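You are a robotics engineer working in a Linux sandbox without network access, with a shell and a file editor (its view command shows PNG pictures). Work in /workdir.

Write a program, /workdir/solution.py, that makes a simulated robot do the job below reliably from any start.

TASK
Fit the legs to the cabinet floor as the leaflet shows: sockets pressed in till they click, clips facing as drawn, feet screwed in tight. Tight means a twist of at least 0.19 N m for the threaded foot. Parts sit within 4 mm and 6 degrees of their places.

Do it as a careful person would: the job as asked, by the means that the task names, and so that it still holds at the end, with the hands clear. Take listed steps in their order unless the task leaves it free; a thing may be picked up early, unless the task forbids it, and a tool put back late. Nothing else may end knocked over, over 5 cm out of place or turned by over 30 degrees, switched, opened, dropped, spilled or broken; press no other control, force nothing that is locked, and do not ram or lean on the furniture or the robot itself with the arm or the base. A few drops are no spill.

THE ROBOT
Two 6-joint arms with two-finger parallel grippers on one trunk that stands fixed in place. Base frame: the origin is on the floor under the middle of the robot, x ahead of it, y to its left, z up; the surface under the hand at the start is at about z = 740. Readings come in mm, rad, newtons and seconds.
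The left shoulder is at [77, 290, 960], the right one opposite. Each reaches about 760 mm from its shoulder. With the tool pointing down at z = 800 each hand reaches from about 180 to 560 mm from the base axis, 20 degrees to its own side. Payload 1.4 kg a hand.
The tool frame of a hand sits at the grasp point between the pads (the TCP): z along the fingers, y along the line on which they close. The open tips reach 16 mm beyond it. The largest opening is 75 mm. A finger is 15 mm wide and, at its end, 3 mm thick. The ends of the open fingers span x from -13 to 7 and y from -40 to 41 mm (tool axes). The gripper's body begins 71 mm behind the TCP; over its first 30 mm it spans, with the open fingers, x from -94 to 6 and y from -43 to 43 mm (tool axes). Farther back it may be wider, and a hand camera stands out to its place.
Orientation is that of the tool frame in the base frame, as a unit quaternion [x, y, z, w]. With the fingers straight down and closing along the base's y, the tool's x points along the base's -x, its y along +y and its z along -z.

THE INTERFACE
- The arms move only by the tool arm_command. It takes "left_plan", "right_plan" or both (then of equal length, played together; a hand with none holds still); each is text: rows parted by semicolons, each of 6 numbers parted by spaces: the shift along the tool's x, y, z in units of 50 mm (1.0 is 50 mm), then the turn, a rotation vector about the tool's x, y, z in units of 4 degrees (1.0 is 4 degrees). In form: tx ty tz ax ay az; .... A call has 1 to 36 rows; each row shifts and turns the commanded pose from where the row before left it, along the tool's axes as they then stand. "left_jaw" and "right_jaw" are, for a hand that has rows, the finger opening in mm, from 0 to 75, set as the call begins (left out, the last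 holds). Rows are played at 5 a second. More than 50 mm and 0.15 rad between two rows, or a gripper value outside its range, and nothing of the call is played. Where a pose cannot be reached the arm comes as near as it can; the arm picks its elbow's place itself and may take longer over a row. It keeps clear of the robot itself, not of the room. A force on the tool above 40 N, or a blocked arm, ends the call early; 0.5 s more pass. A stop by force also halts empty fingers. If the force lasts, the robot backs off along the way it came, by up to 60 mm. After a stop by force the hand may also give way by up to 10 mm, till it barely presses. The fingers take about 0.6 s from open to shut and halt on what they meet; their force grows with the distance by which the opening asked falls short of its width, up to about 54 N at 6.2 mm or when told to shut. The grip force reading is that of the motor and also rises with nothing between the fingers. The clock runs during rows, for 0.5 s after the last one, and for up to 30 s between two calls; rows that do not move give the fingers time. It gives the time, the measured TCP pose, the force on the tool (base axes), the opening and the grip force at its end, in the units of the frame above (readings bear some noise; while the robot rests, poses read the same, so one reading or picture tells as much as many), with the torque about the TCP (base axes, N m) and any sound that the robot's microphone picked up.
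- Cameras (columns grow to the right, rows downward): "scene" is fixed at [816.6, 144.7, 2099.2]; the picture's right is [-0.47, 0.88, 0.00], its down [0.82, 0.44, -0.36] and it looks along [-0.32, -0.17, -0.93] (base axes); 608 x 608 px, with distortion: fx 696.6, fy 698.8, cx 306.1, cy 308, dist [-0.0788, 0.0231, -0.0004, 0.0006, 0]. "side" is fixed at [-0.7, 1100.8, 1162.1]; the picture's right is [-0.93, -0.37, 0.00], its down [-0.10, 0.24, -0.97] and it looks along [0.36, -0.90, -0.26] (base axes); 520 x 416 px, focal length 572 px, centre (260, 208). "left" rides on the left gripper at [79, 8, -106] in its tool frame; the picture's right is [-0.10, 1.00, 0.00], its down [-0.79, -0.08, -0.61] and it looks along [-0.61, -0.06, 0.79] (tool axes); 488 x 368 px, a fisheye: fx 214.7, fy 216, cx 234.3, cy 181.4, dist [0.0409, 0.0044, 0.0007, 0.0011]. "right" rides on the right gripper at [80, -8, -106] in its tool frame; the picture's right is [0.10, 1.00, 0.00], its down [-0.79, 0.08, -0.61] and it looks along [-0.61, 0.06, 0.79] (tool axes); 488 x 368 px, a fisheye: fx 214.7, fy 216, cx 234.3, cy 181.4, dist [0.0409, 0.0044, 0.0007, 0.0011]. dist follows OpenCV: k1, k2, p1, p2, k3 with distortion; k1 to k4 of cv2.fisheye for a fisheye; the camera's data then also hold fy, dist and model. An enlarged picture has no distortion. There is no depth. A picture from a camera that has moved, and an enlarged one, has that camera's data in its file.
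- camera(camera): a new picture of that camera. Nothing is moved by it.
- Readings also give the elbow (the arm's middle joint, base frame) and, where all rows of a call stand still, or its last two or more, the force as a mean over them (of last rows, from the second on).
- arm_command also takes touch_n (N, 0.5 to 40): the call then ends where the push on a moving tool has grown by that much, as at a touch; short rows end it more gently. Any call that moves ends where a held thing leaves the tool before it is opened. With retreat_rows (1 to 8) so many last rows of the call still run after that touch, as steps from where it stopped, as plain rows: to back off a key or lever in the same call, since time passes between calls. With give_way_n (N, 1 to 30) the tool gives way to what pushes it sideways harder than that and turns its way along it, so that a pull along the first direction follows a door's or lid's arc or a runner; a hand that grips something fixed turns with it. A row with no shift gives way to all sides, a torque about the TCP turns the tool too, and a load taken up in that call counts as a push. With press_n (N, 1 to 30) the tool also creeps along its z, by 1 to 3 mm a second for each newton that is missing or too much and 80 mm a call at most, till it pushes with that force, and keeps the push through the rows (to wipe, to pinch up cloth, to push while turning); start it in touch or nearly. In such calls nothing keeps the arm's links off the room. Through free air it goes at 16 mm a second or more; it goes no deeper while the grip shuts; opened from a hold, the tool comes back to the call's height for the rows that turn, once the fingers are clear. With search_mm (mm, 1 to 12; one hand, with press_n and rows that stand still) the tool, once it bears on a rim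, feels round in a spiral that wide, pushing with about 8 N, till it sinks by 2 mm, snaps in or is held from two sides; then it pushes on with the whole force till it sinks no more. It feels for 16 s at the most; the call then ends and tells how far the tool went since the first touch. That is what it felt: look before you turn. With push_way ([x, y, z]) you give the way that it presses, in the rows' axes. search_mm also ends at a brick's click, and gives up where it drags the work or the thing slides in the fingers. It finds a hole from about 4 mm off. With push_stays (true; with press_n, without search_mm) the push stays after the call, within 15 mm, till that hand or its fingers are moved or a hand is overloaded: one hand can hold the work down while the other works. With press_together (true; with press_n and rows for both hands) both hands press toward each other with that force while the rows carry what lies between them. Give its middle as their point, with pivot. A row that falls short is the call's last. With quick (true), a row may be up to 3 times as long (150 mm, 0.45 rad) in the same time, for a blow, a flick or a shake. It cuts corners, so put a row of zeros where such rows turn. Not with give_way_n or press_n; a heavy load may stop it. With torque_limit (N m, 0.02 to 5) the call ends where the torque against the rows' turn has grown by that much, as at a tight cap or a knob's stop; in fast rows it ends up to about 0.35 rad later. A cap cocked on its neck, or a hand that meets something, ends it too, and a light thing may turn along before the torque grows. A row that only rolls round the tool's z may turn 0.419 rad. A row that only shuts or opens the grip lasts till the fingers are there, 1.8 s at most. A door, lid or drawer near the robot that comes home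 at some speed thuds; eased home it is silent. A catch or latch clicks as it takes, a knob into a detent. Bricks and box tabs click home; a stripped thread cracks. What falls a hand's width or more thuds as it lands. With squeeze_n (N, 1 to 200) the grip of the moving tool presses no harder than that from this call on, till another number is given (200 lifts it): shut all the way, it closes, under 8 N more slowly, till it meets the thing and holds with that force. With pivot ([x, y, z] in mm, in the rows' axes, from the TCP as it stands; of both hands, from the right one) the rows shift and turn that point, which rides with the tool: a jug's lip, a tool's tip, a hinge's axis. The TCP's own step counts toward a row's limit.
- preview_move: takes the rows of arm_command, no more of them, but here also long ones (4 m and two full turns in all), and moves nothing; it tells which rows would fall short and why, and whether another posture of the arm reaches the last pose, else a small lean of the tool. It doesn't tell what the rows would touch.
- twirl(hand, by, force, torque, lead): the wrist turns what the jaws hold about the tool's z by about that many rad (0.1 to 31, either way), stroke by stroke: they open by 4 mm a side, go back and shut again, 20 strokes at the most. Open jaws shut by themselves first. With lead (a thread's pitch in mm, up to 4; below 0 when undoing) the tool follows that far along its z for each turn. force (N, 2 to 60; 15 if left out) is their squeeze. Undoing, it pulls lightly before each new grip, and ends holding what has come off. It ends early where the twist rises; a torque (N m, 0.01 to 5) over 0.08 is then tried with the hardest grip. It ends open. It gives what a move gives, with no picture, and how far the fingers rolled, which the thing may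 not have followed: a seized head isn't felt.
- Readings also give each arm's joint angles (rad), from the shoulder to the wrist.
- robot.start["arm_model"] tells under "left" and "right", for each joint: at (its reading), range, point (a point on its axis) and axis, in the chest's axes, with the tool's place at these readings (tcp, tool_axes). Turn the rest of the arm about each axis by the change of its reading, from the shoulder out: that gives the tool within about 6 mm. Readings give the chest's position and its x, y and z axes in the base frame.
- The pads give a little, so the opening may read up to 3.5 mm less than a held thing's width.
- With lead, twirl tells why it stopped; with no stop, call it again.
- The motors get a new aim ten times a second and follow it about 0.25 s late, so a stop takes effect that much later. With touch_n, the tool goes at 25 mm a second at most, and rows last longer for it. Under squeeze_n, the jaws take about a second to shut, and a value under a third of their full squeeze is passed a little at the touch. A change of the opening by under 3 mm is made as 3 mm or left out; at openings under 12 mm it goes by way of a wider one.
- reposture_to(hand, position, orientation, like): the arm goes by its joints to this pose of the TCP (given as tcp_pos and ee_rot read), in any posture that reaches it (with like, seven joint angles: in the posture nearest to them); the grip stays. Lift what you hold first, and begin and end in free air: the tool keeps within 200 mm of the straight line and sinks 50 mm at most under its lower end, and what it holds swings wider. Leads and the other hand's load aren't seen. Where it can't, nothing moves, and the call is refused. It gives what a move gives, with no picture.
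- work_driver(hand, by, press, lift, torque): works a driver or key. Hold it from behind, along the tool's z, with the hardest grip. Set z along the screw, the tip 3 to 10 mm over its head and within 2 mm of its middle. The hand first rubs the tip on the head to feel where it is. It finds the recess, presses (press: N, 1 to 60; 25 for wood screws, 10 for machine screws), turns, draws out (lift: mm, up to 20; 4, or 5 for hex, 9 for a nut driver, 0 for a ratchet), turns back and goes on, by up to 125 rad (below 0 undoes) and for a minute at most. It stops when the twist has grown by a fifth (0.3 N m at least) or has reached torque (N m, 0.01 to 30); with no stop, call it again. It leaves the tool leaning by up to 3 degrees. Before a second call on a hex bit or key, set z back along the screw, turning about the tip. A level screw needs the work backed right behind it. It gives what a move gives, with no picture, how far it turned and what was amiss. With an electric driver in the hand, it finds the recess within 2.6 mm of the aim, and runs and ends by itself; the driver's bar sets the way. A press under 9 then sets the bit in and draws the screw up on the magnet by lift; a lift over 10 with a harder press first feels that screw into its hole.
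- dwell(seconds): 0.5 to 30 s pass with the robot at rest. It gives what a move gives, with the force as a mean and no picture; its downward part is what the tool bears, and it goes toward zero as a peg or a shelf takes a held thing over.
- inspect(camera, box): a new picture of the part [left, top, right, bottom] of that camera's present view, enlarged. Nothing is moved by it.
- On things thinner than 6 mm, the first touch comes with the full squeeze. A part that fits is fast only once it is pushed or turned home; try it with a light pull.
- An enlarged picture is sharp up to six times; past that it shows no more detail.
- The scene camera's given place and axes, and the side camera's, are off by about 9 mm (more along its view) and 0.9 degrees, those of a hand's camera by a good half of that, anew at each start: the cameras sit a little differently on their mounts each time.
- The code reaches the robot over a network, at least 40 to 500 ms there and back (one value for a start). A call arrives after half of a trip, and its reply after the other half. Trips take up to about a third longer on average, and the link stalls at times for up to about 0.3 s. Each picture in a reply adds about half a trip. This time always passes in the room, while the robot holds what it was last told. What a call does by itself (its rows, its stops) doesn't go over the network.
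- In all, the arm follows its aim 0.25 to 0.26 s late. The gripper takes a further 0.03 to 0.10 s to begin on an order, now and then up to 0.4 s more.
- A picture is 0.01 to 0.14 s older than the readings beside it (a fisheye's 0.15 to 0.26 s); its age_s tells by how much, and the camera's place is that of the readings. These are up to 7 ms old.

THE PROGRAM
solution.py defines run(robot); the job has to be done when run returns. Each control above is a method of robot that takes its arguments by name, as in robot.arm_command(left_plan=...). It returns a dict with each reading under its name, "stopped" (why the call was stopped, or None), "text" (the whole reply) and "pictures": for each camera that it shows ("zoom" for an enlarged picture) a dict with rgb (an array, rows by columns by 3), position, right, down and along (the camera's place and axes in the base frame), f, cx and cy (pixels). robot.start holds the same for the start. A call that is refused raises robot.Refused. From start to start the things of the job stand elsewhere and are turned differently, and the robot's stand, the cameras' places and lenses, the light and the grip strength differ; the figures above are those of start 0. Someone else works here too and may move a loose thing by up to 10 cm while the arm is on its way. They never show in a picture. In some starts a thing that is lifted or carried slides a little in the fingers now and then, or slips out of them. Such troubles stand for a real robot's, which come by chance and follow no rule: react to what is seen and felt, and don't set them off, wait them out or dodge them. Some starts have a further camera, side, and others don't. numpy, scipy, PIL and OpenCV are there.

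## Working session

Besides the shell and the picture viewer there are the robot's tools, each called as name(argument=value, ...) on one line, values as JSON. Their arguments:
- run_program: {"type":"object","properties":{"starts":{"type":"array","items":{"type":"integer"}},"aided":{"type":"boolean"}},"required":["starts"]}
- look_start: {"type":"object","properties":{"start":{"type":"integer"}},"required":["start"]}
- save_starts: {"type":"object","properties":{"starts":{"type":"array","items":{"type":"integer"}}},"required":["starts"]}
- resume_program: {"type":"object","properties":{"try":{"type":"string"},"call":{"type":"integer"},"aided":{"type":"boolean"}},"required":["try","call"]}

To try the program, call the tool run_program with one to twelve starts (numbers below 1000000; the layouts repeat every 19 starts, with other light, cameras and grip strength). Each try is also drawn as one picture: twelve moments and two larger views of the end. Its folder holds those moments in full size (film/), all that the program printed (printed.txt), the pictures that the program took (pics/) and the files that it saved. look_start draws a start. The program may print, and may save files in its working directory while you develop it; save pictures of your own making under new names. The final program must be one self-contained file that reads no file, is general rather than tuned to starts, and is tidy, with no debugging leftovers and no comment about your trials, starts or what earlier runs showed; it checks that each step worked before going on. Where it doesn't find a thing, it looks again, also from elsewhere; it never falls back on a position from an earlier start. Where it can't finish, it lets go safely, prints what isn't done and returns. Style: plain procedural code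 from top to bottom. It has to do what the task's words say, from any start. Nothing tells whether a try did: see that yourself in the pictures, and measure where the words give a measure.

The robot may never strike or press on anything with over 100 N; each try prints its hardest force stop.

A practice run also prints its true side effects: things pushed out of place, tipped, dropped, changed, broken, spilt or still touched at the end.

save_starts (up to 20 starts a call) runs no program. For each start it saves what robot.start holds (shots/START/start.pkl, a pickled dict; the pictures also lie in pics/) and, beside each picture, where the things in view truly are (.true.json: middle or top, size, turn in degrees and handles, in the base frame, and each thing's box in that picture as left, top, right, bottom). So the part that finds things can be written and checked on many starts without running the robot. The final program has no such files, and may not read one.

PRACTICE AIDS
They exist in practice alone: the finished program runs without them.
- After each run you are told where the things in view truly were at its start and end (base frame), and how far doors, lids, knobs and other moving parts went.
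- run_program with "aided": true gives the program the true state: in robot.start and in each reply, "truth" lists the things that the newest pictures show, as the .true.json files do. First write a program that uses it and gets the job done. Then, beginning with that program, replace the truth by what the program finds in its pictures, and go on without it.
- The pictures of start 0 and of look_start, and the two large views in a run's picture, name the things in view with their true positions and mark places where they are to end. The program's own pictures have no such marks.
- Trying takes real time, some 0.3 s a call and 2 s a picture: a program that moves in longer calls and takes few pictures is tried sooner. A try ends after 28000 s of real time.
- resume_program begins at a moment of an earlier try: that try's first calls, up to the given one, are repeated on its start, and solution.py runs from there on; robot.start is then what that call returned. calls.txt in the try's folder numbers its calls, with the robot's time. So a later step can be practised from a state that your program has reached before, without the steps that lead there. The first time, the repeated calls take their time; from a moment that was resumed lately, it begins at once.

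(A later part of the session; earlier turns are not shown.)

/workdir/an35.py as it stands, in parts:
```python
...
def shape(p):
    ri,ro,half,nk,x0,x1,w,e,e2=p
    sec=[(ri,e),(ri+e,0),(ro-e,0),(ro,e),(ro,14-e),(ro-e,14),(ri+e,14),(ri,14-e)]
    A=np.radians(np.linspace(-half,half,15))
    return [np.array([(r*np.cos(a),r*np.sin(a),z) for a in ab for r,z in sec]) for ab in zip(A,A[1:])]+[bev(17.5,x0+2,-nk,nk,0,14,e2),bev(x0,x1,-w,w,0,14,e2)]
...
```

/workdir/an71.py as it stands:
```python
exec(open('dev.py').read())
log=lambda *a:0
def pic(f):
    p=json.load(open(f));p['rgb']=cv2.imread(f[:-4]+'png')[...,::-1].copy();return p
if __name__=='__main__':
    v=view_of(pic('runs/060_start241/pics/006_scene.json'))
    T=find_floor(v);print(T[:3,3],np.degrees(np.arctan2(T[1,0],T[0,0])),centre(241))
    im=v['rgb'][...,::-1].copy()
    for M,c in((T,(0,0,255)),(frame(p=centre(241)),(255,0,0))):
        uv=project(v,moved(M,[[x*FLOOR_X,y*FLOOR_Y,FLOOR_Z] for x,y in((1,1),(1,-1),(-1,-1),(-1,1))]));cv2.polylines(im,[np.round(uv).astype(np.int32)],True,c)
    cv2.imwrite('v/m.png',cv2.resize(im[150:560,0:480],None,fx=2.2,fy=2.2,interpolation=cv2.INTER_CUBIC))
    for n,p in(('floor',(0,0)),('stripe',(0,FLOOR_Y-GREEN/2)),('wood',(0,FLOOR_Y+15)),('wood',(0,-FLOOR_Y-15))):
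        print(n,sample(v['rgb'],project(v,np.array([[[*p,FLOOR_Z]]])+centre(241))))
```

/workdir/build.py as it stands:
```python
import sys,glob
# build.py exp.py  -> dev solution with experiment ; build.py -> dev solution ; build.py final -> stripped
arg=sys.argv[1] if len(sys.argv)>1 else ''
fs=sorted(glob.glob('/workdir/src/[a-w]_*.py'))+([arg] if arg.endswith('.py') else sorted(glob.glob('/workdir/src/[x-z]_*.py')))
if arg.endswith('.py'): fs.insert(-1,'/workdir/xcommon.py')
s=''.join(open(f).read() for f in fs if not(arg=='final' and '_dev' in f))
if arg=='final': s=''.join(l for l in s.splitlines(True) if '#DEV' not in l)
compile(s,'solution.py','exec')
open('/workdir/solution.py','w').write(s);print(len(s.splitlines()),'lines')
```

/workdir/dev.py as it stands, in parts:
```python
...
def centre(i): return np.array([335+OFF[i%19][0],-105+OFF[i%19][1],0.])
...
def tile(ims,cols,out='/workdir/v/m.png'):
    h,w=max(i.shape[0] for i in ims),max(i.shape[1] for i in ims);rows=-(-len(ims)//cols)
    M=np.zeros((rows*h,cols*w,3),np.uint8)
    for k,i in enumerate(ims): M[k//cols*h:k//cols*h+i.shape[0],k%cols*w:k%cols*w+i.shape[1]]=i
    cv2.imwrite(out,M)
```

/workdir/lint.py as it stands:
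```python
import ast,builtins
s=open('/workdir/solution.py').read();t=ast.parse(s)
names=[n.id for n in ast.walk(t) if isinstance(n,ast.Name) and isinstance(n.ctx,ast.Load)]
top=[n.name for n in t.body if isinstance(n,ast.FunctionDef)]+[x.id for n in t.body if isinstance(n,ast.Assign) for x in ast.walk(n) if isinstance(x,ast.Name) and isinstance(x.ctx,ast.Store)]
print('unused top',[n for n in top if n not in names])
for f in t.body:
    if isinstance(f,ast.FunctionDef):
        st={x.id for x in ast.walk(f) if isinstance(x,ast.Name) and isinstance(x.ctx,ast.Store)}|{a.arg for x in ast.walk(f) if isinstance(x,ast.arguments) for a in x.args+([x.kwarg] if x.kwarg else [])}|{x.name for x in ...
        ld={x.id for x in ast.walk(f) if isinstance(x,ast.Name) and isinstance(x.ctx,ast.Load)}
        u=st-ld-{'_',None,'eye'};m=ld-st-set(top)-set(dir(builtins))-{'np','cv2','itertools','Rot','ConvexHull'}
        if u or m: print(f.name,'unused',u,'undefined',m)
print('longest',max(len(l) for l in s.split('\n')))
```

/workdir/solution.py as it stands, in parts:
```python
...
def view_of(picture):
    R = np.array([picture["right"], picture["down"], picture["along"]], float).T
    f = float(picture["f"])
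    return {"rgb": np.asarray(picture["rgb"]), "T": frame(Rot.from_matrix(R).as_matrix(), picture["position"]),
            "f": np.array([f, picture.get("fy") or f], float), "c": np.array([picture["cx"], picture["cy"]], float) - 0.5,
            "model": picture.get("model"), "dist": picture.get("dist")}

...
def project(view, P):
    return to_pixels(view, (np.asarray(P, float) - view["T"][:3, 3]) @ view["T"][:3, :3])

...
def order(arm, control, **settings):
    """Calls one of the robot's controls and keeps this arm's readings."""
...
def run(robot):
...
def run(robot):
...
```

```bash
cd /workdir && rm -f STOP exp.py && python3 build.py final && python3 lint.py && python3 -c "exec(open('solution.py').read());print('ok')" && sed -n 1,125p solution.py && echo ...... && grep -n "#" solution.py && grep -n "print(\|open(\|import " solution.py && diff <(cat final_060.py) solution.py
```

```text
1912 lines
unused top ['run']
longest 140
ok
import itertools

import cv2
import numpy as np
from scipy.spatial import ConvexHull
from scipy.spatial.transform import Rotation as Rot

UP = np.array([0.0, 0.0, 1.0])

def frame(R=np.eye(3), p=(0, 0, 0)):
    T = np.zeros(np.broadcast_shapes(np.shape(R)[:-2], np.shape(p)[:-1]) + (4, 4))
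    T[..., :3, :3] = R
    T[..., :3, 3] = p
    T[..., 3, 3] = 1
    return T

def turn(v):
    v = np.array(v, float)
    return Rot.from_rotvec(v.reshape(-1, 3)).as_matrix().reshape(v.shape + (3,))

def turn_of(R):
    return Rot.from_matrix(np.reshape(R, (-1, 3, 3))).as_rotvec().reshape(np.shape(R)[:-1])

def unit(v):
    return v / (np.linalg.norm(v, axis=-1, keepdims=True) + 1e-12)

def moved(T, P):
    P = np.asarray(P, float)
    return P @ np.swapaxes(T[..., :3, :3], -1, -2) + (T[..., None, :3, 3] if P.ndim > 1 else T[..., :3, 3])

def nudge(x):
    return frame(turn(x[..., 3:]), x[..., :3])

def gap(A, B):
    """The nudge, in A's axes, that takes frame A to frame B."""
    D = np.linalg.inv(A) @ B
    return np.concatenate([D[..., :3, 3], turn_of(D[..., :3, :3])], -1)

def raised(T, by):
    return frame(p=np.multiply.outer(by, UP)) @ T

def drawn_back(T, by):
    return T @ frame(p=np.multiply.outer(by, -UP))

def read_chain(start, hand):
    model = start["arm_model"][hand]
    used = [i for i, a in enumerate(model["axis"]) if np.linalg.norm(a) > 0.5]
    origin = np.round(np.array(start["chest position"], float))
    axis, point = unit(np.array(model["axis"], float)[used]), np.array(model["point"])[used] + origin
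    twist = np.zeros((6, 4, 4))
    twist[:, :3, :3] = np.cross(np.eye(3), axis[:, None])
    twist[:, :3, 3] = np.cross(point, axis)
    axes = Rot.from_matrix(np.array(model["tool_axes"], float).T).as_matrix()
    chain = {"used": used, "at": np.array(model["at"])[used], "range": np.array(model["range"])[used],
             "point": point, "axis": axis, "twist": twist, "tool": frame(axes, np.array(model["tcp"]) + origin)}
    return dict(chain, upright=skeleton(chain, np.zeros(6)))

def skeleton(chain, q):
    """The tool's pose, and the axis of each joint with a point on it."""
    d = (q - chain["at"])[..., None, None]
    links = np.eye(4) + np.sin(d) * chain["twist"] + (1 - np.cos(d)) * (chain["twist"] @ chain["twist"])
    for i in range(1, 6):
        links[..., i, :, :] = links[..., i - 1, :, :] @ links[..., i, :, :]
    axes = (links[..., :3, :3] @ chain["axis"][..., None])[..., 0]
    points = (links[..., :3, :3] @ chain["point"][..., None])[..., 0] + links[..., :3, 3]
    return links[..., 5, :, :] @ chain["tool"], axes, points

def forward(chain, q):
    """The tool's pose and its Jacobian in the base's axes."""
    T, axes, points = skeleton(chain, q)
    return T, np.swapaxes(np.concatenate([np.cross(axes, T[..., None, :3, 3] - points), axes], -1), -1, -2)

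def solve_joints(chain, goal):
    """Closed-form joint angles of an arm with a turning base, three parallel hinges and two wrist joints."""
    T, axes, points = chain["upright"]
    base, shoulder, elbow, hinge = points[:4]
    wrist = np.array([points[5, 0], base[1], points[5, 2]])
    x, y, z = np.moveaxis(moved(goal @ np.linalg.inv(T), wrist) - base, -1, 0)
    heading = np.arctan2(y, x)
    M = turn(np.multiply.outer(-heading, UP)) @ goal[..., :3, :3] @ T[:3, :3].T
    s = np.sign(axes[4, 0])
    slant = np.arctan2(s * M[..., 0, 1], s * M[..., 2, 1]) % (2 * np.pi)
    last, fore, upper = wrist[2] - hinge[2], (hinge - elbow)[[0, 2]], elbow[2] - shoulder[2]
    out = np.hypot(x, y) + base[0] - shoulder[0] - last * np.sin(slant)
    up = z + base[2] - shoulder[2] - last * np.cos(slant)
    length = np.hypot(*fore)
    bend = np.arccos(np.clip((out ** 2 + up ** 2 - upper ** 2 - length ** 2) / (2 * upper * length), -1, 1))
    q2 = np.arctan2(out, up) - np.arctan2(length * np.sin(bend), upper + length * np.cos(bend))
    q3 = bend - np.arctan2(*fore)
    return np.stack([heading * np.sign(axes[0, 2]), q2, q3, slant - q2 - q3, np.arccos(np.clip(M[..., 1, 1], -1, 1)),
                     np.arctan2(s * M[..., 1, 0], -s * M[..., 1, 2])], -1)

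def inverse(chain, goal):
    """Joint angles for one pose or many, with the small skews of the true axes worked in."""
    q = solve_joints(chain, goal)
    better = solve_joints(chain, goal @ np.linalg.inv(skeleton(chain, q)[0]) @ goal)
    return np.where(np.abs(better - q).max(-1, keepdims=True) < 0.05, better, q)

def leeway(chain, q):
    """How far the tightest joint is from its stop, or the arm from full stretch or fold; below 0 is out of reach."""
    stops = np.minimum(q - chain["range"][:, 0], chain["range"][:, 1] - q).min(-1)
    return np.minimum.reduce([stops, (q[..., 2] - 0.45) / 2, 3.3 + q[..., 1] - q[..., 2]])

def view_of(picture):
    R = np.array([picture["right"], picture["down"], picture["along"]], float).T
    f = float(picture["f"])
    return {"rgb": np.asarray(picture["rgb"]), "T": frame(Rot.from_matrix(R).as_matrix(), picture["position"]),
            "f": np.array([f, picture.get("fy") or f], float), "c": np.array([picture["cx"], picture["cy"]], float) - 0.5,
            "model": picture.get("model"), "dist": picture.get("dist")}

def to_pixels(view, P):
    """Points in the camera's own axes -> pixels."""
    x, y, z = P[..., 0], P[..., 1], P[..., 2]
    if view["model"] == "fisheye":
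        k = view["dist"]
        r = np.hypot(x, y) + 1e-9
        t = np.arctan2(r, z)
        t2 = t * t
        s = t * (1 + t2 * (k[0] + t2 * (k[1] + t2 * (k[2] + t2 * k[3])))) / r
        x, y = x * s, y * s
    else:
        z = np.maximum(z, 1.0)
        x, y = x / z, y / z
        if view["dist"] is not None:
            k1, k2, p1, p2, k3 = view["dist"]
......
286:# A part's frame lies at the middle of its underside, with z along its axis; a clip's plate faces its x.
295:# The turns in degrees, about the part's x or y, in which it can rest on a level top.
300:# What stands round the floor: the leaflet, the rag, the cloth, the back wall and the board's holders.
306:# All places are kept in the floor's frame. The floor lies loose, so the bench and the scene camera have poses in it.
427:# How far friction keeps each joint behind its aim, going up and going down, and how much more for each N m that it bears.
430:# What may part the true hand from its readings: the stand's place, each joint's zero, sag and play, the camera's seat.
616:# Ever wider searches for a hand's pose: its doubt in mm and rad, the turn swept, and how many and what share of edge points must match.
686:        # Where the red is burnt out, a clip looks as pale as the wood.
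884:# The tops count as 8 mm lower than they are, as fingertips may come closer to them than to other things.
887:# The robot's shelf, column and shoulders, with the room that it keeps round them.
989:# By rising effort: how a part may be let go on the floor to be taken anew, each with the rest that it then falls into.
1027:            # A tube that is laid down may roll away.
1149:# Places of the left hand, with its heading, from which to look over the bench; the right hand takes their mirror images.
1463:# A foot goes in by so many mm, in a little under so many degrees.
1465:# The strokes that tighten it: which way from straight outward and how far the leg is leant, and the share of the push aside.
1582:# A clip's plate all but outweighs its ring, so it tips over the rim that it rests on unless it lies well inward.
1584:# How far the lower of two clips turns when their leg is jogged for the upper.
1688:    # The finger slips and the arm falls short, so the aim lies beyond the goal.
1794:        # Turning the lower clip takes the upper along and upsets it, but the upper's weight keeps the lower level.
1811:# The leaflet's steps: each part's hole, its underside's height over its kind's seat, and the way that a clip's plate faces.
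1:import itertools
3:import cv2
4:import numpy as np
5:from scipy.spatial import ConvexHull
6:from scipy.spatial.transform import Rotation as Rot
1898:            print("Setback:", trouble)
1911:            print("Setback:", trouble)
1912:    print("Not done: %s." % ", ".join(left_to_do(parts)) if left_to_do(parts) else "Done.")
376c376
<     """The floor's rough pose in the frame in which the view is placed, from the white panel and its green edge."""
---
>     """The floor's rough pose in the frame in which the view is placed, from its even white, its holes and its green edge."""
381a382
>     mean = lambda image, region: cv2.filter2D(image, -1, region / region.sum())
385,389c386,390
<         out = np.maximum(a - FLOOR_X, np.maximum(b - FLOOR_Y + GREEN, -b - FLOOR_Y))
<         inside, outside = (out < 0) & (out > -16), (out > 0) & (out < 16)
<         stripe = (a < FLOOR_X) & (b > FLOOR_Y - GREEN) & (b < FLOOR_Y)
<         merit = (cv2.filter2D(white, -1, inside / inside.sum() - outside / outside.sum())
<                  + cv2.filter2D(green, -1, stripe / stripe.sum() - inside / inside.sum()))
---
>         out, r = np.maximum(a - FLOOR_X, np.maximum(b - FLOOR_Y + GREEN, -b - FLOOR_Y)), np.hypot(a - HOLE_X, np.abs(b) - HOLE_Y)
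>         inside, outside, face = (out < 0) & (out > -16), (out > 0) & (out < 16), (out < 0) & (r > HOLE_R + 5)
>         stripe, level = (a < FLOOR_X) & (b > FLOOR_Y - GREEN) & (b < FLOOR_Y), mean(white, face)
>         merit = (mean(white, inside) - mean(white, outside) + 2 * (mean(green, stripe) - mean(green, inside))
>                  + 0.5 * (level - mean(white, r < HOLE_R - 3)) - np.abs(mean(white ** 2, face) - level ** 2) ** 0.5)
1181,1187c1182,1193
<     """Finds the floor, and with it where the robot stands and where the scene camera truly is."""
<     scene = view_of(arms[0]["robot"].camera(camera="scene")["pictures"]["scene"])
<     stand = np.linalg.inv(find_floor(scene))
<     scene.update(given=scene["T"], T=stand @ scene["T"])
<     scene["hidden"] = paint(scene, [SHELF], stand, 6)
<     matched, seen, _ = locate(scene, HOLES, np.r_[[10] * 3, [0.016] * 3], 0.03)
<     check(matched > max(100, 0.4 * seen), "the floor isn't found")
---
>     """Finds the floor, and with it where the robot stands and where the scene camera truly is. Any camera may give the lead."""
>     robot = arms[0]["robot"]
>     picture = robot.camera(camera="scene")["pictures"]["scene"]
>     for lead in (picture, *robot.start["pictures"].values()):
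>         stand, scene = np.linalg.inv(find_floor(view_of(lead))), view_of(picture)
>         scene.update(given=scene["T"], T=stand @ scene["T"])
>         scene["hidden"] = paint(scene, [SHELF], stand, 6)
>         matched, seen, _ = locate(scene, HOLES, np.r_[[10] * 3, [0.016] * 3], 0.03)
>         found = matched > max(100, 0.55 * seen)
>         if found:
>             break
>     check(found, "the floor isn't found")
```

```bash
cd /workdir && sed -n '/^#116[5-9] /p;/^#117[0-9] /p' runs/064_start322/log.txt | cut -c1-190; echo; sed -n '/^#124[2-9] /p;/^#125[0-1] /p' runs/064_start356/log.txt | cut -c1-190
```

```text
#1165 t2592 c72    LEG seen c(-1 12 z800 t1 y-177) c(-13 1 z811 t14 y-94) t(0 0 z774 t0 y-104) f(0 0 z849 t0 y165)
#1165 t2592 c73   plan 17.4 6
#1165 t2592 c73 RUB (-85.0, 160.0) 814.0 right 2 x [ 0.15  0.98 -0.13] z [-0.29 -0.08 -0.95] o 0 depth 1.6,0.5 drop 6.3 (-1.7 0.3 0.5 | -0.1 14.6 -3.3)
#1172 t2622 c74   look 89/89 (0.3 0.9 0.6 | -0.2 0.1 -0.0) (0.4 0.7 0.5 | -0.1 0.0 0.0)
#1173 t2625 c74 STOP None ["right hand out of reach, approached as far as the arm can: row 6 (row 6: the arm would meet the robot's body; short by 5.0 mm and 0.0 rad)"]
#1173 t2625 c74 SETBACK a move was stopped 
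#1174 t2626 c74 relieved r [-134.5  158.6  833.9] F [-0.4, 0.5, 0.5] Q [-0.02, 0.0, 0.02] w 0.0  
#1176 t2629 c74 SETBACK there is no clear way for the arm 
#1177 t2631 c74 relieved r [-144.6  155.5  866.2] F [-0.4, -2.3, -0.2] Q [0.04, -0.04, -0.01] w 10.9  

#1242 t2360 c100   floor (0.5 -0.3 0.0 | 0.0 0.0 0.0) 237 237 [0.08 0.1 ]
#1245 t2367 c101   look 136/195 (0.8 -1.4 0.2 | 0.1 0.0 0.2) (0.6 -1.6 0.4 | 0.1 0.0 0.1)
#1246 t2367 c101   socket [-0.01  0.17  1.14] 94 94
#1246 t2367 c101   CLIP 1246 (-0.6 0.2 0.0 | 2.2 13.0 -60.3) 164 236 [ 94. -50. 192.]
#1247 t2367 c101    LEG seen c(-7 12 z796 t13 y-151) t(1 -1 z774 t0 y-89) f(1 -1 z849 t0 y-94)
#1247 t2367 c102   plan 29.1 6
#1247 t2367 c102 RUB (-85.0, -160.0) 800.0 right 8 x [0.03 0.82 0.57] z [-0.04  0.57 -0.82] o 75 depth 3.0,0.5 drop 5.8 (-0.6 0.2 0.0 | 2.2 13.0 -60.3)
#1247 t2367 c103 SETBACK there is no clear way for the arm 
#1248 t2371 c103 relieved r [-32.5 -62.4 855.3] F [-1.1, -1.4, -0.4] Q [0.01, -0.04, 0.04] w 75.0  
#1251 t2378 c103 CHECKPOINT 1251 done 20
```

```bash
cd /workdir && cat build.py && python3 - <<'EOF'
s=open('src/a_kin.py').read()
if not s.startswith('"""'):
    open('src/a_kin.py','w').write('''"""Fits the legs to the cabinet floor: sockets, tubes, clips and feet, in the leaflet's order.

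From top to bottom: kinematics, cameras, the parts' shapes, moving the arms, finding things, planning, the steps, run.
Poses are 4 x 4 matrices in the floor's frame, with lengths in mm.
"""
'''+s)
EOF
python3 build.py final && python3 lint.py && head -12 solution.py && python3 -c "exec(open('solution.py').read());print('ok')" && cp solution.py final_065.py
```

```text
import sys,glob
# build.py exp.py  -> dev solution with experiment ; build.py -> dev solution ; build.py final -> stripped
arg=sys.argv[1] if len(sys.argv)>1 else ''
fs=sorted(glob.glob('/workdir/src/[a-w]_*.py'))+([arg] if arg.endswith('.py') else sorted(glob.glob('/workdir/src/[x-z]_*.py')))
if arg.endswith('.py'): fs.insert(-1,'/workdir/xcommon.py')
s=''.join(open(f).read() for f in fs if not(arg=='final' and '_dev' in f))
if arg=='final': s=''.join(l for l in s.splitlines(True) if '#DEV' not in l)
compile(s,'solution.py','exec')
open('/workdir/solution.py','w').write(s);print(len(s.splitlines()),'lines')
1917 lines
unused top ['run']
longest 140
"""Fits the legs to the cabinet floor: sockets, tubes, clips and feet, in the leaflet's order.

From top to bottom: kinematics, cameras, the parts' shapes, moving the arms, finding things, planning, the steps, run.
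Poses are 4 x 4 matrices in the floor's frame, with lengths in mm.
"""
import itertools

import cv2
import numpy as np
from scipy.spatial import ConvexHull
from scipy.spatial.transform import Rotation as Rot

ok
```

run_program(starts=[380,382,385,386,388,389,391,393,394,395], aided=false)

```text
start 380: the program ran to its end; ended at 3057 s after 1281 calls; force stops 0; side effects: none; picture: runs/065_start380/film.png
truly, at the start (base frame, mm): leg tube middle [478.0, 157.0, 804.0], turned -90.0 degrees; leg tube middle [478.0, -367.0, 804.0], turned -90.0 degrees; leg tube middle [544.0, 157.0, 804.0], turned -90.0 degrees; leg tube middle [544.0, -367.0, 804.0], turned -90.0 degrees; kickboard clip middle [291.0, 235.0, 759.0], turned 98.0 degrees; kickboard clip middle [302.0, -465.0, 759.0], turned -92.0 degrees; kickboard clip middle [397.0, 316.0, 759.0], turned 53.0 degrees; kickboard clip middle [385.0, -466.0, 759.0], turned -84.0 degrees; leg socket middle [315.0, 167.0, 772.0], turned -90.0 degrees; threaded foot middle [472.0, 240.0, 774.0], turned -90.0 degrees; leg socket middle [315.0, -377.0, 772.0], turned -90.0 degrees; threaded foot middle [472.0, -450.0, 774.0], turned -90.0 degrees; leg socket middle [400.0, 167.0, 772.0], turned -90.0 degrees; threaded foot middle [557.0, 286.0, 774.0], turned -153.0 degrees; leg socket middle [400.0, -377.0, 772.0], turned -90.0 degrees; threaded foot middle [555.0, -450.0, 774.0], turned -90.0 degrees
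truly, at the end (base frame, mm): leg tube middle [521.0, 54.0, 826.0], turned 1.0 degrees; leg tube middle [522.0, -265.0, 826.0], turned -71.0 degrees; leg tube middle [352.0, 54.0, 826.0], turned -84.0 degrees; leg tube middle [352.0, -266.0, 826.0], turned -99.0 degrees; kickboard clip middle [521.0, 66.0, 807.0], turned -178.0 degrees; kickboard clip middle [340.0, 54.0, 821.0], turned -89.0 degrees; kickboard clip middle [352.0, 67.0, 807.0], turned 179.0 degrees; kickboard clip middle [340.0, -266.0, 807.0], turned -90.0 degrees; leg socket middle [521.0, 54.0, 779.0], turned 161.0 degrees; threaded foot middle [521.0, 54.0, 871.0], turned -1.0 degrees; leg socket middle [521.0, -266.0, 779.0], turned -9.0 degrees; threaded foot middle [522.0, -265.0, 871.0], turned -77.0 degrees; leg socket middle [351.0, 54.0, 779.0], turned -32.0 degrees; threaded foot middle [352.0, 54.0, 871.0], turned 144.0 degrees; leg socket middle [351.0, -266.0, 779.0], turned -7.0 degrees; threaded foot middle [352.0, -266.0, 871.0], turned -93.0 degrees
Done.

start 382: the program ran to its end; ended at 2839 s after 1306 calls; force stops 0; side effects: none; picture: runs/065_start382/film.png
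truly, at the start (base frame, mm): leg tube middle [289.0, 279.0, 804.0], turned -124.0 degrees; leg tube middle [428.0, -417.0, 804.0], turned -90.0 degrees; leg tube middle [494.0, 107.0, 804.0], turned -90.0 degrees; leg tube middle [494.0, -417.0, 804.0], turned -90.0 degrees; kickboard clip middle [252.0, 206.0, 759.0], turned -96.0 degrees; kickboard clip middle [252.0, -515.0, 759.0], turned -92.0 degrees; kickboard clip middle [335.0, 204.0, 759.0], turned -88.0 degrees; kickboard clip middle [335.0, -516.0, 759.0], turned -84.0 degrees; leg socket middle [243.0, 133.0, 772.0], turned 88.0 degrees; threaded foot middle [413.0, 270.0, 774.0], turned -76.0 degrees; leg socket middle [265.0, -427.0, 772.0], turned -90.0 degrees; threaded foot middle [422.0, -500.0, 774.0], turned -90.0 degrees; leg socket middle [350.0, 117.0, 772.0], turned -90.0 degrees; threaded foot middle [452.0, 178.0, 774.0], turned 64.0 degrees; leg socket middle [350.0, -427.0, 772.0], turned -90.0 degrees; threaded foot middle [505.0, -500.0, 774.0], turned -90.0 degrees
truly, at the end (base frame, mm): leg tube middle [470.0, 4.0, 826.0], turned 39.0 degrees; leg tube middle [469.0, -315.0, 826.0], turned -83.0 degrees; leg tube middle [300.0, 5.0, 826.0], turned -133.0 degrees; leg tube middle [300.0, -314.0, 826.0], turned -132.0 degrees; kickboard clip middle [300.0, 18.0, 807.0], turned 179.0 degrees; kickboard clip middle [288.0, 5.0, 821.0], turned -90.0 degrees; kickboard clip middle [469.0, 16.0, 807.0], turned -177.0 degrees; kickboard clip middle [288.0, -314.0, 807.0], turned -89.0 degrees; leg socket middle [470.0, 5.0, 779.0], turned -7.0 degrees; threaded foot middle [300.0, -314.0, 871.0], turned 118.0 degrees; leg socket middle [470.0, -315.0, 779.0], turned -55.0 degrees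; threaded foot middle [469.0, -315.0, 871.0], turned -86.0 degrees; leg socket middle [300.0, 5.0, 779.0], turned -101.0 degrees; threaded foot middle [470.0, 4.0, 871.0], turned 129.0 degrees; leg socket middle [300.0, -315.0, 779.0], turned 18.0 degrees; threaded foot middle [300.0, 5.0, 871.0], turned -52.0 degrees
Setback: a foot is no longer where it was
Done.

start 385: the program ran to its end; ended at 2850 s after 1215 calls; force stops 0; side effects: none; picture: runs/065_start385/film.png
truly, at the start (base frame, mm): leg tube middle [274.0, 273.0, 804.0], turned -163.0 degrees; leg tube middle [428.0, -417.0, 804.0], turned -90.0 degrees; leg tube middle [494.0, 107.0, 804.0], turned -90.0 degrees; leg tube middle [494.0, -417.0, 804.0], turned -90.0 degrees; kickboard clip middle [271.0, 200.0, 759.0], turned -172.0 degrees; kickboard clip middle [252.0, -515.0, 759.0], turned -92.0 degrees; kickboard clip middle [259.0, 114.0, 759.0], turned -47.0 degrees; kickboard clip middle [335.0, -516.0, 759.0], turned -84.0 degrees; leg socket middle [409.0, 272.0, 772.0], turned 156.0 degrees; threaded foot middle [422.0, 190.0, 774.0], turned -90.0 degrees; leg socket middle [265.0, -427.0, 772.0], turned -90.0 degrees; threaded foot middle [422.0, -500.0, 774.0], turned -90.0 degrees; leg socket middle [504.0, 265.0, 772.0], turned -171.0 degrees; threaded foot middle [505.0, 190.0, 774.0], turned -90.0 degrees; leg socket middle [350.0, -427.0, 772.0], turned -90.0 degrees; threaded foot middle [505.0, -500.0, 774.0], turned -90.0 degrees
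truly, at the end (base frame, mm): leg tube middle [471.0, 4.0, 826.0], turned 135.0 degrees; leg tube middle [471.0, -316.0, 826.0], turned -103.0 degrees; leg tube middle [302.0, 5.0, 826.0], turned -142.0 degrees; leg tube middle [301.0, -315.0, 826.0], turned -92.0 degrees; kickboard clip middle [471.0, 16.0, 807.0], turned -179.0 degrees; kickboard clip middle [290.0, 5.0, 821.0], turned -88.0 degrees; kickboard clip middle [303.0, 17.0, 807.0], turned 176.0 degrees; kickboard clip middle [289.0, -315.0, 807.0], turned -91.0 degrees; leg socket middle [471.0, 5.0, 779.0], turned -134.0 degrees; threaded foot middle [471.0, 4.0, 871.0], turned -37.0 degrees; leg socket middle [471.0, -315.0, 779.0], turned -67.0 degrees; threaded foot middle [471.0, -316.0, 871.0], turned -86.0 degrees; leg socket middle [301.0, 5.0, 779.0], turned 150.0 degrees; threaded foot middle [302.0, 5.0, 871.0], turned -145.0 degrees; leg socket middle [301.0, -315.0, 779.0], turned -8.0 degrees; threaded foot middle [301.0, -315.0, 871.0], turned -92.0 degrees
Done.

start 386: the program ran to its end; ended at 2510 s after 1170 calls; force stops 0; side effects: none; picture: runs/065_start386/film.png
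truly, at the start (base frame, mm): leg tube middle [517.0, 329.0, 804.0], turned -80.0 degrees; leg tube middle [478.0, -367.0, 804.0], turned -90.0 degrees; leg tube middle [463.0, 300.0, 804.0], turned -9.0 degrees; leg tube middle [544.0, -367.0, 804.0], turned -90.0 degrees; kickboard clip middle [302.0, 256.0, 759.0], turned -96.0 degrees; kickboard clip middle [302.0, -465.0, 759.0], turned -92.0 degrees; kickboard clip middle [399.0, 262.0, 759.0], turned -13.0 degrees; kickboard clip middle [385.0, -466.0, 759.0], turned -84.0 degrees; leg socket middle [315.0, 167.0, 772.0], turned -90.0 degrees; threaded foot middle [472.0, 240.0, 774.0], turned -90.0 degrees; leg socket middle [315.0, -377.0, 772.0], turned -90.0 degrees; threaded foot middle [472.0, -450.0, 774.0], turned -90.0 degrees; leg socket middle [400.0, 167.0, 772.0], turned -90.0 degrees; threaded foot middle [555.0, 240.0, 774.0], turned -90.0 degrees; leg socket middle [400.0, -377.0, 772.0], turned -90.0 degrees; threaded foot middle [555.0, -450.0, 774.0], turned -90.0 degrees
truly, at the end (base frame, mm): leg tube middle [351.0, 55.0, 826.0], turned -144.0 degrees; leg tube middle [520.0, -266.0, 826.0], turned -114.0 degrees; leg tube middle [521.0, 54.0, 826.0], turned 54.0 degrees; leg tube middle [350.0, -264.0, 826.0], turned 11.0 degrees; kickboard clip middle [351.0, 68.0, 807.0], turned 179.0 degrees; kickboard clip middle [339.0, 55.0, 821.0], turned -92.0 degrees; kickboard clip middle [522.0, 66.0, 807.0], turned 175.0 degrees; kickboard clip middle [338.0, -265.0, 807.0], turned -89.0 degrees; leg socket middle [521.0, 55.0, 779.0], turned 17.0 degrees; threaded foot middle [521.0, 54.0, 871.0], turned -7.0 degrees; leg socket middle [520.0, -265.0, 779.0], turned -80.0 degrees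; threaded foot middle [520.0, -266.0, 871.0], turned -77.0 degrees; leg socket middle [351.0, 55.0, 779.0], turned -114.0 degrees; threaded foot middle [351.0, 55.0, 871.0], turned -149.0 degrees; leg socket middle [350.0, -265.0, 779.0], turned -4.0 degrees; threaded foot middle [350.0, -264.0, 871.0], turned -88.0 degrees
Done.

start 388: the program ran to its end; ended at 2295 s after 1093 calls; force stops 0; side effects: none; picture: runs/065_start388/film.png
truly, at the start (base frame, mm): leg tube middle [378.0, 157.0, 804.0], turned -90.0 degrees; leg tube middle [378.0, -367.0, 804.0], turned -90.0 degrees; leg tube middle [445.0, 195.0, 804.0], turned -68.0 degrees; leg tube middle [444.0, -367.0, 804.0], turned -90.0 degrees; kickboard clip middle [409.0, 308.0, 759.0], turned 76.0 degrees; kickboard clip middle [202.0, -465.0, 759.0], turned -92.0 degrees; kickboard clip middle [286.0, 304.0, 759.0], turned 106.0 degrees; kickboard clip middle [285.0, -466.0, 759.0], turned -84.0 degrees; leg socket middle [215.0, 167.0, 772.0], turned -90.0 degrees; threaded foot middle [372.0, 240.0, 774.0], turned -90.0 degrees; leg socket middle [215.0, -377.0, 772.0], turned -90.0 degrees; threaded foot middle [372.0, -450.0, 774.0], turned -90.0 degrees; leg socket middle [318.0, 164.0, 772.0], turned -2.0 degrees; threaded foot middle [503.0, 269.0, 760.0], turned 107.0 degrees; leg socket middle [300.0, -377.0, 772.0], turned -90.0 degrees; threaded foot middle [451.0, -479.0, 774.0], turned -11.0 degrees
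truly, at the end (base frame, mm): leg tube middle [421.0, 53.0, 826.0], turned -106.0 degrees; leg tube middle [421.0, -267.0, 826.0], turned -78.0 degrees; leg tube middle [251.0, 54.0, 826.0], turned -87.0 degrees; leg tube middle [251.0, -266.0, 826.0], turned -92.0 degrees; kickboard clip middle [251.0, 67.0, 807.0], turned -177.0 degrees; kickboard clip middle [239.0, -265.0, 807.0], turned -92.0 degrees; kickboard clip middle [420.0, 65.0, 807.0], turned -178.0 degrees; kickboard clip middle [239.0, 55.0, 821.0], turned -93.0 degrees; leg socket middle [421.0, 54.0, 779.0], turned -148.0 degrees; threaded foot middle [421.0, 53.0, 871.0], turned -115.0 degrees; leg socket middle [420.0, -266.0, 779.0], turned -92.0 degrees; threaded foot middle [421.0, -267.0, 871.0], turned -65.0 degrees; leg socket middle [251.0, 54.0, 779.0], turned 71.0 degrees; threaded foot middle [251.0, -266.0, 871.0], turned 6.0 degrees; leg socket middle [250.0, -266.0, 779.0], turned -5.0 degrees; threaded foot middle [251.0, 54.0, 871.0], turned -154.0 degrees
Done.

start 389: the program ran to its end; ended at 2184 s after 1076 calls; force stops 0; side effects: none; picture: runs/065_start389/film.png
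truly, at the start (base frame, mm): leg tube middle [478.0, 207.0, 804.0], turned -90.0 degrees; leg tube middle [478.0, -317.0, 804.0], turned -90.0 degrees; leg tube middle [327.0, 287.0, 804.0], turned 33.0 degrees; leg tube middle [544.0, -317.0, 804.0], turned -90.0 degrees; kickboard clip middle [325.0, 377.0, 759.0], turned 83.0 degrees; kickboard clip middle [294.0, -394.0, 759.0], turned 103.0 degrees; kickboard clip middle [403.0, 351.0, 759.0], turned 119.0 degrees; kickboard clip middle [385.0, -416.0, 759.0], turned -84.0 degrees; leg socket middle [306.0, 210.0, 772.0], turned 116.0 degrees; threaded foot middle [482.0, 325.0, 774.0], turned 178.0 degrees; leg socket middle [294.0, -316.0, 772.0], turned -13.0 degrees; threaded foot middle [472.0, -400.0, 774.0], turned -90.0 degrees; leg socket middle [400.0, 217.0, 772.0], turned -90.0 degrees; threaded foot middle [563.0, 368.0, 774.0], turned 161.0 degrees; leg socket middle [400.0, -327.0, 772.0], turned -90.0 degrees; threaded foot middle [542.0, -428.0, 774.0], turned -1.0 degrees
truly, at the end (base frame, mm): leg tube middle [351.0, 104.0, 826.0], turned -118.0 degrees; leg tube middle [519.0, -216.0, 826.0], turned -33.0 degrees; leg tube middle [520.0, 103.0, 826.0], turned -35.0 degrees; leg tube middle [350.0, -215.0, 826.0], turned 6.0 degrees; kickboard clip middle [520.0, 115.0, 807.0], turned 176.0 degrees; kickboard clip middle [339.0, 104.0, 821.0], turned -90.0 degrees; kickboard clip middle [350.0, 118.0, 807.0], turned 180.0 degrees; kickboard clip middle [337.0, -215.0, 807.0], turned -90.0 degrees; leg socket middle [520.0, 104.0, 779.0], turned -6.0 degrees; threaded foot middle [520.0, 103.0, 871.0], turned 180.0 degrees; leg socket middle [519.0, -216.0, 779.0], turned -35.0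 degrees; threaded foot middle [519.0, -216.0, 871.0], turned -5.0 degrees; leg socket middle [350.0, 105.0, 779.0], turned -31.0 degrees; threaded foot middle [351.0, 104.0, 871.0], turned 116.0 degrees; leg socket middle [349.0, -215.0, 779.0], turned 5.0 degrees; threaded foot middle [350.0, -215.0, 871.0], turned 114.0 degrees
Setback: a socket isn't seen where it was
Done.

start 391: the program ran to its end; ended at 2705 s after 1260 calls; force stops 0; side effects: none; picture: runs/065_start391/film.png
truly, at the start (base frame, mm): leg tube middle [390.0, 419.0, 804.0], turned -97.0 degrees; leg tube middle [478.0, -217.0, 804.0], turned -90.0 degrees; leg tube middle [479.0, 307.0, 804.0], turned 141.0 degrees; leg tube middle [544.0, -217.0, 804.0], turned -90.0 degrees; kickboard clip middle [331.0, 466.0, 759.0], turned 173.0 degrees; kickboard clip middle [302.0, -315.0, 759.0], turned -92.0 degrees; kickboard clip middle [485.0, 470.0, 759.0], turned 70.0 degrees; kickboard clip middle [367.0, -311.0, 759.0], turned -7.0 degrees; leg socket middle [315.0, 317.0, 772.0], turned -90.0 degrees; threaded foot middle [560.0, 472.0, 774.0], turned 86.0 degrees; leg socket middle [315.0, -227.0, 772.0], turned -90.0 degrees; threaded foot middle [472.0, -300.0, 774.0], turned -90.0 degrees; leg socket middle [400.0, 317.0, 772.0], turned -90.0 degrees; threaded foot middle [555.0, 390.0, 774.0], turned -90.0 degrees; leg socket middle [400.0, -227.0, 772.0], turned -90.0 degrees; threaded foot middle [555.0, -300.0, 774.0], turned -90.0 degrees
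truly, at the end (base frame, mm): leg tube middle [521.0, 205.0, 826.0], turned 4.0 degrees; leg tube middle [522.0, -115.0, 826.0], turned 21.0 degrees; leg tube middle [352.0, 205.0, 826.0], turned 141.0 degrees; leg tube middle [352.0, -115.0, 826.0], turned -101.0 degrees; kickboard clip middle [521.0, 217.0, 807.0], turned 178.0 degrees; kickboard clip middle [340.0, 205.0, 821.0], turned -91.0 degrees; kickboard clip middle [351.0, 217.0, 807.0], turned -179.0 degrees; kickboard clip middle [340.0, -116.0, 807.0], turned -87.0 degrees; leg socket middle [521.0, 205.0, 779.0], turned 172.0 degrees; threaded foot middle [352.0, 205.0, 871.0], turned 80.0 degrees; leg socket middle [522.0, -115.0, 779.0], turned 29.0 degrees; threaded foot middle [522.0, -115.0, 871.0], turned 39.0 degrees; leg socket middle [351.0, 205.0, 779.0], turned -175.0 degrees; threaded foot middle [521.0, 205.0, 871.0], turned 16.0 degrees; leg socket middle [352.0, -115.0, 779.0], turned -162.0 degrees; threaded foot middle [352.0, -115.0, 871.0], turned -87.0 degrees
Setback: a socket isn't seen where it was
Done.

start 393: the program ran to its end; ended at 2499 s after 1208 calls; force stops 0; side effects: none; picture: runs/065_start393/film.png
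truly, at the start (base frame, mm): leg tube middle [528.0, 157.0, 804.0], turned -90.0 degrees; leg tube middle [537.0, -416.0, 804.0], turned -24.0 degrees; leg tube middle [594.0, 157.0, 804.0], turned -90.0 degrees; leg tube middle [594.0, -367.0, 804.0], turned -90.0 degrees; kickboard clip middle [355.0, 272.0, 759.0], turned 99.0 degrees; kickboard clip middle [352.0, -465.0, 759.0], turned -92.0 degrees; kickboard clip middle [426.0, 310.0, 759.0], turned -141.0 degrees; kickboard clip middle [435.0, -466.0, 759.0], turned -84.0 degrees; leg socket middle [354.0, 180.0, 772.0], turned -1.0 degrees; threaded foot middle [590.0, 312.0, 774.0], turned 173.0 degrees; leg socket middle [365.0, -377.0, 772.0], turned -90.0 degrees; threaded foot middle [524.0, -483.0, 774.0], turned 1.0 degrees; leg socket middle [454.0, 185.0, 772.0], turned -171.0 degrees; threaded foot middle [605.0, 240.0, 774.0], turned -90.0 degrees; leg socket middle [450.0, -377.0, 772.0], turned -90.0 degrees; threaded foot middle [605.0, -450.0, 774.0], turned -90.0 degrees
truly, at the end (base frame, mm): leg tube middle [569.0, 54.0, 826.0], turned 65.0 degrees; leg tube middle [568.0, -266.0, 826.0], turned 12.0 degrees; leg tube middle [400.0, 55.0, 826.0], turned -92.0 degrees; leg tube middle [399.0, -264.0, 826.0], turned 163.0 degrees; kickboard clip middle [399.0, 68.0, 807.0], turned -178.0 degrees; kickboard clip middle [388.0, 54.0, 821.0], turned -89.0 degrees; kickboard clip middle [570.0, 66.0, 807.0], turned 177.0 degrees; kickboard clip middle [387.0, -264.0, 807.0], turned -92.0 degrees; leg socket middle [399.0, 55.0, 779.0], turned -15.0 degrees; threaded foot middle [569.0, 54.0, 871.0], turned -10.0 degrees; leg socket middle [568.0, -265.0, 779.0], turned 30.0 degrees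; threaded foot middle [568.0, -266.0, 871.0], turned 63.0 degrees; leg socket middle [569.0, 55.0, 779.0], turned 174.0 degrees; threaded foot middle [400.0, 55.0, 871.0], turned -92.0 degrees; leg socket middle [398.0, -265.0, 779.0], turned -55.0 degrees; threaded foot middle [399.0, -264.0, 871.0], turned -85.0 degrees
Done.

start 394: the program ran to its end; ended at 3278 s after 1328 calls; force stops 0; side effects: none; picture: runs/065_start394/film.png
truly, at the start (base frame, mm): leg tube middle [392.0, 312.0, 804.0], turned -91.0 degrees; leg tube middle [378.0, -367.0, 804.0], turned -90.0 degrees; leg tube middle [444.0, 157.0, 804.0], turned -90.0 degrees; leg tube middle [444.0, -367.0, 804.0], turned -90.0 degrees; kickboard clip middle [202.0, 256.0, 759.0], turned -96.0 degrees; kickboard clip middle [207.0, -463.0, 759.0], turned -30.0 degrees; kickboard clip middle [250.0, 320.0, 759.0], turned 175.0 degrees; kickboard clip middle [285.0, -466.0, 759.0], turned -84.0 degrees; leg socket middle [215.0, 167.0, 772.0], turned -90.0 degrees; threaded foot middle [374.0, 206.0, 774.0], turned -91.0 degrees; leg socket middle [215.0, -377.0, 772.0], turned -90.0 degrees; threaded foot middle [372.0, -450.0, 774.0], turned -90.0 degrees; leg socket middle [278.0, 244.0, 772.0], turned 80.0 degrees; threaded foot middle [455.0, 240.0, 774.0], turned -90.0 degrees; leg socket middle [300.0, -377.0, 772.0], turned -90.0 degrees; threaded foot middle [455.0, -450.0, 774.0], turned -90.0 degrees
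truly, at the end (base frame, mm): leg tube middle [422.0, 54.0, 826.0], turned -164.0 degrees; leg tube middle [422.0, -266.0, 826.0], turned -96.0 degrees; leg tube middle [252.0, 55.0, 826.0], turned -113.0 degrees; leg tube middle [252.0, -266.0, 826.0], turned -88.0 degrees; kickboard clip middle [252.0, 67.0, 807.0], turned -178.0 degrees; kickboard clip middle [240.0, -266.0, 807.0], turned -86.0 degrees; kickboard clip middle [422.0, 66.0, 807.0], turned 179.0 degrees; kickboard clip middle [240.0, 54.0, 821.0], turned -90.0 degrees; leg socket middle [252.0, 55.0, 779.0], turned -123.0 degrees; threaded foot middle [422.0, 54.0, 871.0], turned -92.0 degrees; leg socket middle [422.0, -265.0, 779.0], turned -56.0 degrees; threaded foot middle [422.0, -266.0, 871.0], turned -87.0 degrees; leg socket middle [422.0, 55.0, 779.0], turned 17.0 degrees; threaded foot middle [252.0, 55.0, 871.0], turned -125.0 degrees; leg socket middle [252.0, -265.0, 779.0], turned 5.0 degrees; threaded foot middle [252.0, -266.0, 871.0], turned -96.0 degrees
Done.

start 395: the program ran to its end; ended at 2647 s after 1289 calls; force stops 0; side effects: none; picture: runs/065_start395/film.png
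truly, at the start (base frame, mm): leg tube middle [378.0, 207.0, 804.0], turned -90.0 degrees; leg tube middle [378.0, -317.0, 804.0], turned -90.0 degrees; leg tube middle [332.0, 363.0, 804.0], turned -147.0 degrees; leg tube middle [444.0, -317.0, 804.0], turned -90.0 degrees; kickboard clip middle [196.0, 360.0, 759.0], turned 71.0 degrees; kickboard clip middle [202.0, -415.0, 759.0], turned -92.0 degrees; kickboard clip middle [285.0, 304.0, 759.0], turned -88.0 degrees; kickboard clip middle [285.0, -416.0, 759.0], turned -84.0 degrees; leg socket middle [212.0, 252.0, 772.0], turned -79.0 degrees; threaded foot middle [372.0, 290.0, 774.0], turned -90.0 degrees; leg socket middle [215.0, -327.0, 772.0], turned -90.0 degrees; threaded foot middle [372.0, -400.0, 774.0], turned -90.0 degrees; leg socket middle [300.0, 217.0, 772.0], turned -90.0 degrees; threaded foot middle [470.0, 327.0, 774.0], turned 68.0 degrees; leg socket middle [300.0, -327.0, 772.0], turned -90.0 degrees; threaded foot middle [455.0, -400.0, 774.0], turned -90.0 degrees
truly, at the end (base frame, mm): leg tube middle [251.0, 105.0, 826.0], turned -86.0 degrees; leg tube middle [420.0, -215.0, 826.0], turned -90.0 degrees; leg tube middle [421.0, 104.0, 826.0], turned 150.0 degrees; leg tube middle [251.0, -216.0, 826.0], turned -78.0 degrees; kickboard clip middle [239.0, -215.0, 807.0], turned -93.0 degrees; kickboard clip middle [240.0, 104.0, 821.0], turned -88.0 degrees; kickboard clip middle [420.0, 116.0, 807.0], turned -176.0 degrees; kickboard clip middle [250.0, 117.0, 807.0], turned -177.0 degrees; leg socket middle [251.0, 105.0, 779.0], turned -126.0 degrees; threaded foot middle [421.0, 104.0, 871.0], turned -132.0 degrees; leg socket middle [250.0, -215.0, 779.0], turned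 -93.0 degrees; threaded foot middle [420.0, -215.0, 871.0], turned -86.0 degrees; leg socket middle [421.0, 104.0, 779.0], turned -18.0 degrees; threaded foot middle [251.0, 105.0, 871.0], turned 20.0 degrees; leg socket middle [420.0, -216.0, 779.0], turned 5.0 degrees; threaded foot middle [251.0, -216.0, 871.0], turned -77.0 degrees
Setback: a move was stopped
Done.
```

```bash
cd /workdir && cmp solution.py runs/065_start380/solution.py && cmp solution.py final_065.py && echo same && ls runs/065_start380/film | tail -4 && cat runs/065_start*/printed.txt | sort | uniq -c && python3 - <<'EOF'
exec(open('/workdir/an71.py').read().split("if __name__")[0])
ims=[]
for d in sorted(glob.glob('runs/065_start*')):
    n=int(d[-3:]);f=sorted(glob.glob(d+'/film/*'))
    film=cv2.imread(d+'/film.png');v=view_of(pic(d+'/pics/000_scene.json'))
    g=[x for x in f if cv2.imread(x) is not None and cv2.imread(x).shape[0]==608]
    im=cv2.imread(g[-1]);u,w=project(v,centre(n)+[0,0,810]).astype(int)
    c=cv2.resize(np.pad(im,((150,150),(150,150),(0,0)))[w+40:w+260,u+20:u+280],None,fx=1.5,fy=1.5,interpolation=cv2.INTER_CUBIC)
    cv2.putText(c,str(n),(4,18),0,.6,(0,255,255),2);ims.append(c)
print(g[-1]);tile(ims,4)
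EOF
```

```text
same
08_1793s.png
09_2449s.png
10_2717s.png
11_3057s.png
     10 Done.
      1 Setback: a foot is no longer where it was
      1 Setback: a move was stopped
      2 Setback: a socket isn't seen where it wasTraceback (most recent call last):
  File "<stdin>", line 7, in <module>
IndexError: list index out of range
```

View /workdir/v/m.png

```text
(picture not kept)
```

View /workdir/runs/065_start386/film.png

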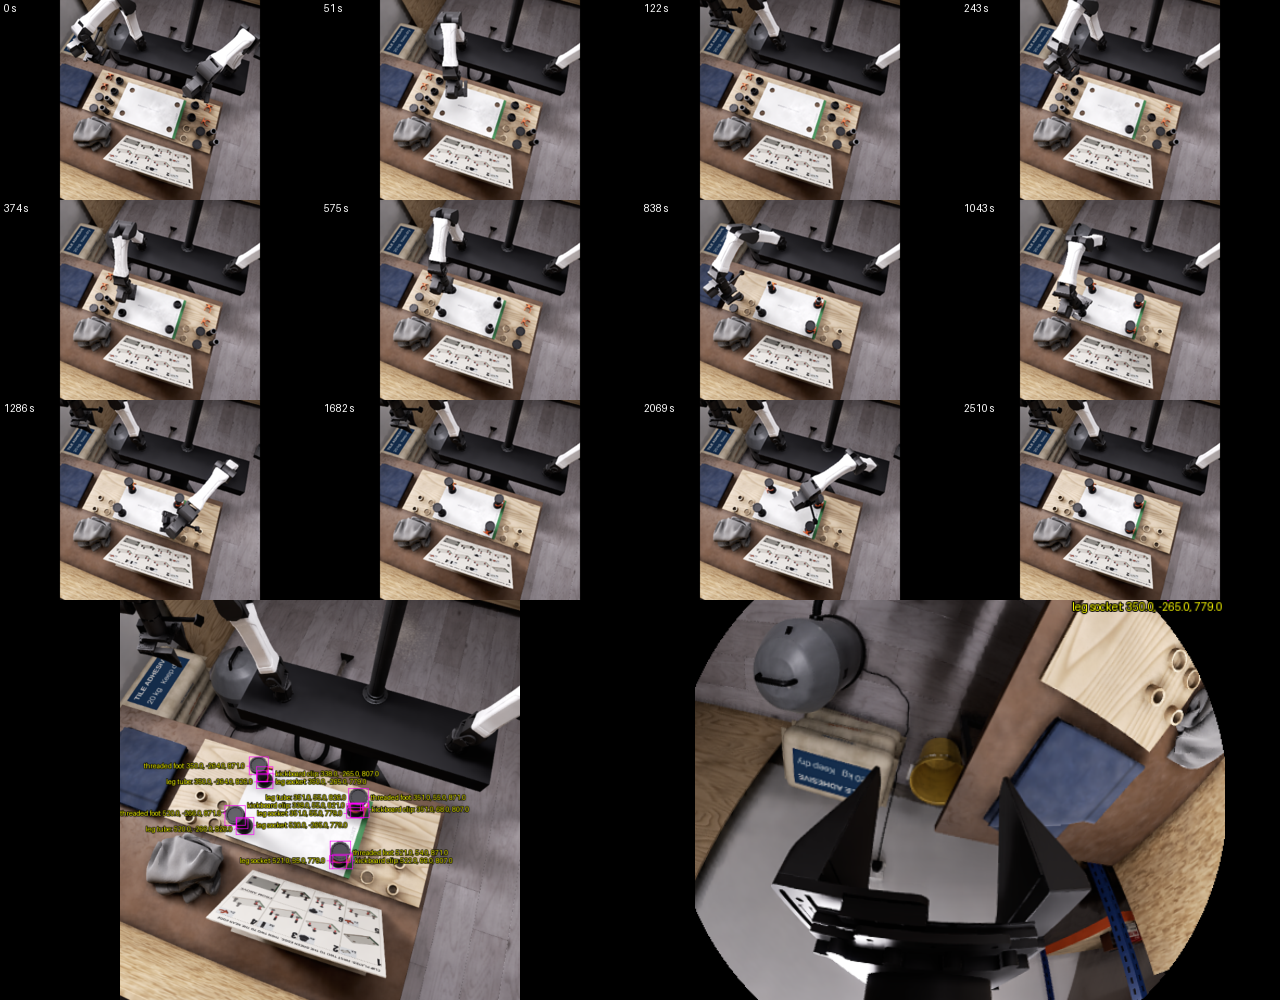

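```bash
cd /workdir && python3 - <<'EOF'
exec(open('/workdir/an71.py').read().split("if __name__")[0])
ims=[]
for d in sorted(glob.glob('runs/065_start*')):
    n=int(d[-3:]);im=cv2.imread(sorted(glob.glob(d+'/film/*'))[-1]);v=view_of(pic(d+'/pics/000_scene.json'))
    shape=im.shape;im=cv2.resize(im,(608,608),interpolation=cv2.INTER_CUBIC);u,w=project(v,centre(n)+[0,0,810]).astype(int)
    c=cv2.resize(np.pad(im,((150,150),(150,150),(0,0)))[w+40:w+260,u+20:u+280],None,fx=1.5,fy=1.5,interpolation=cv2.INTER_CUBIC)
    cv2.putText(c,str(n),(4,18),0,.6,(0,255,255),2);ims.append(c)
print(shape);tile(ims,4)
EOF
```

```text
(400, 640, 3)
```

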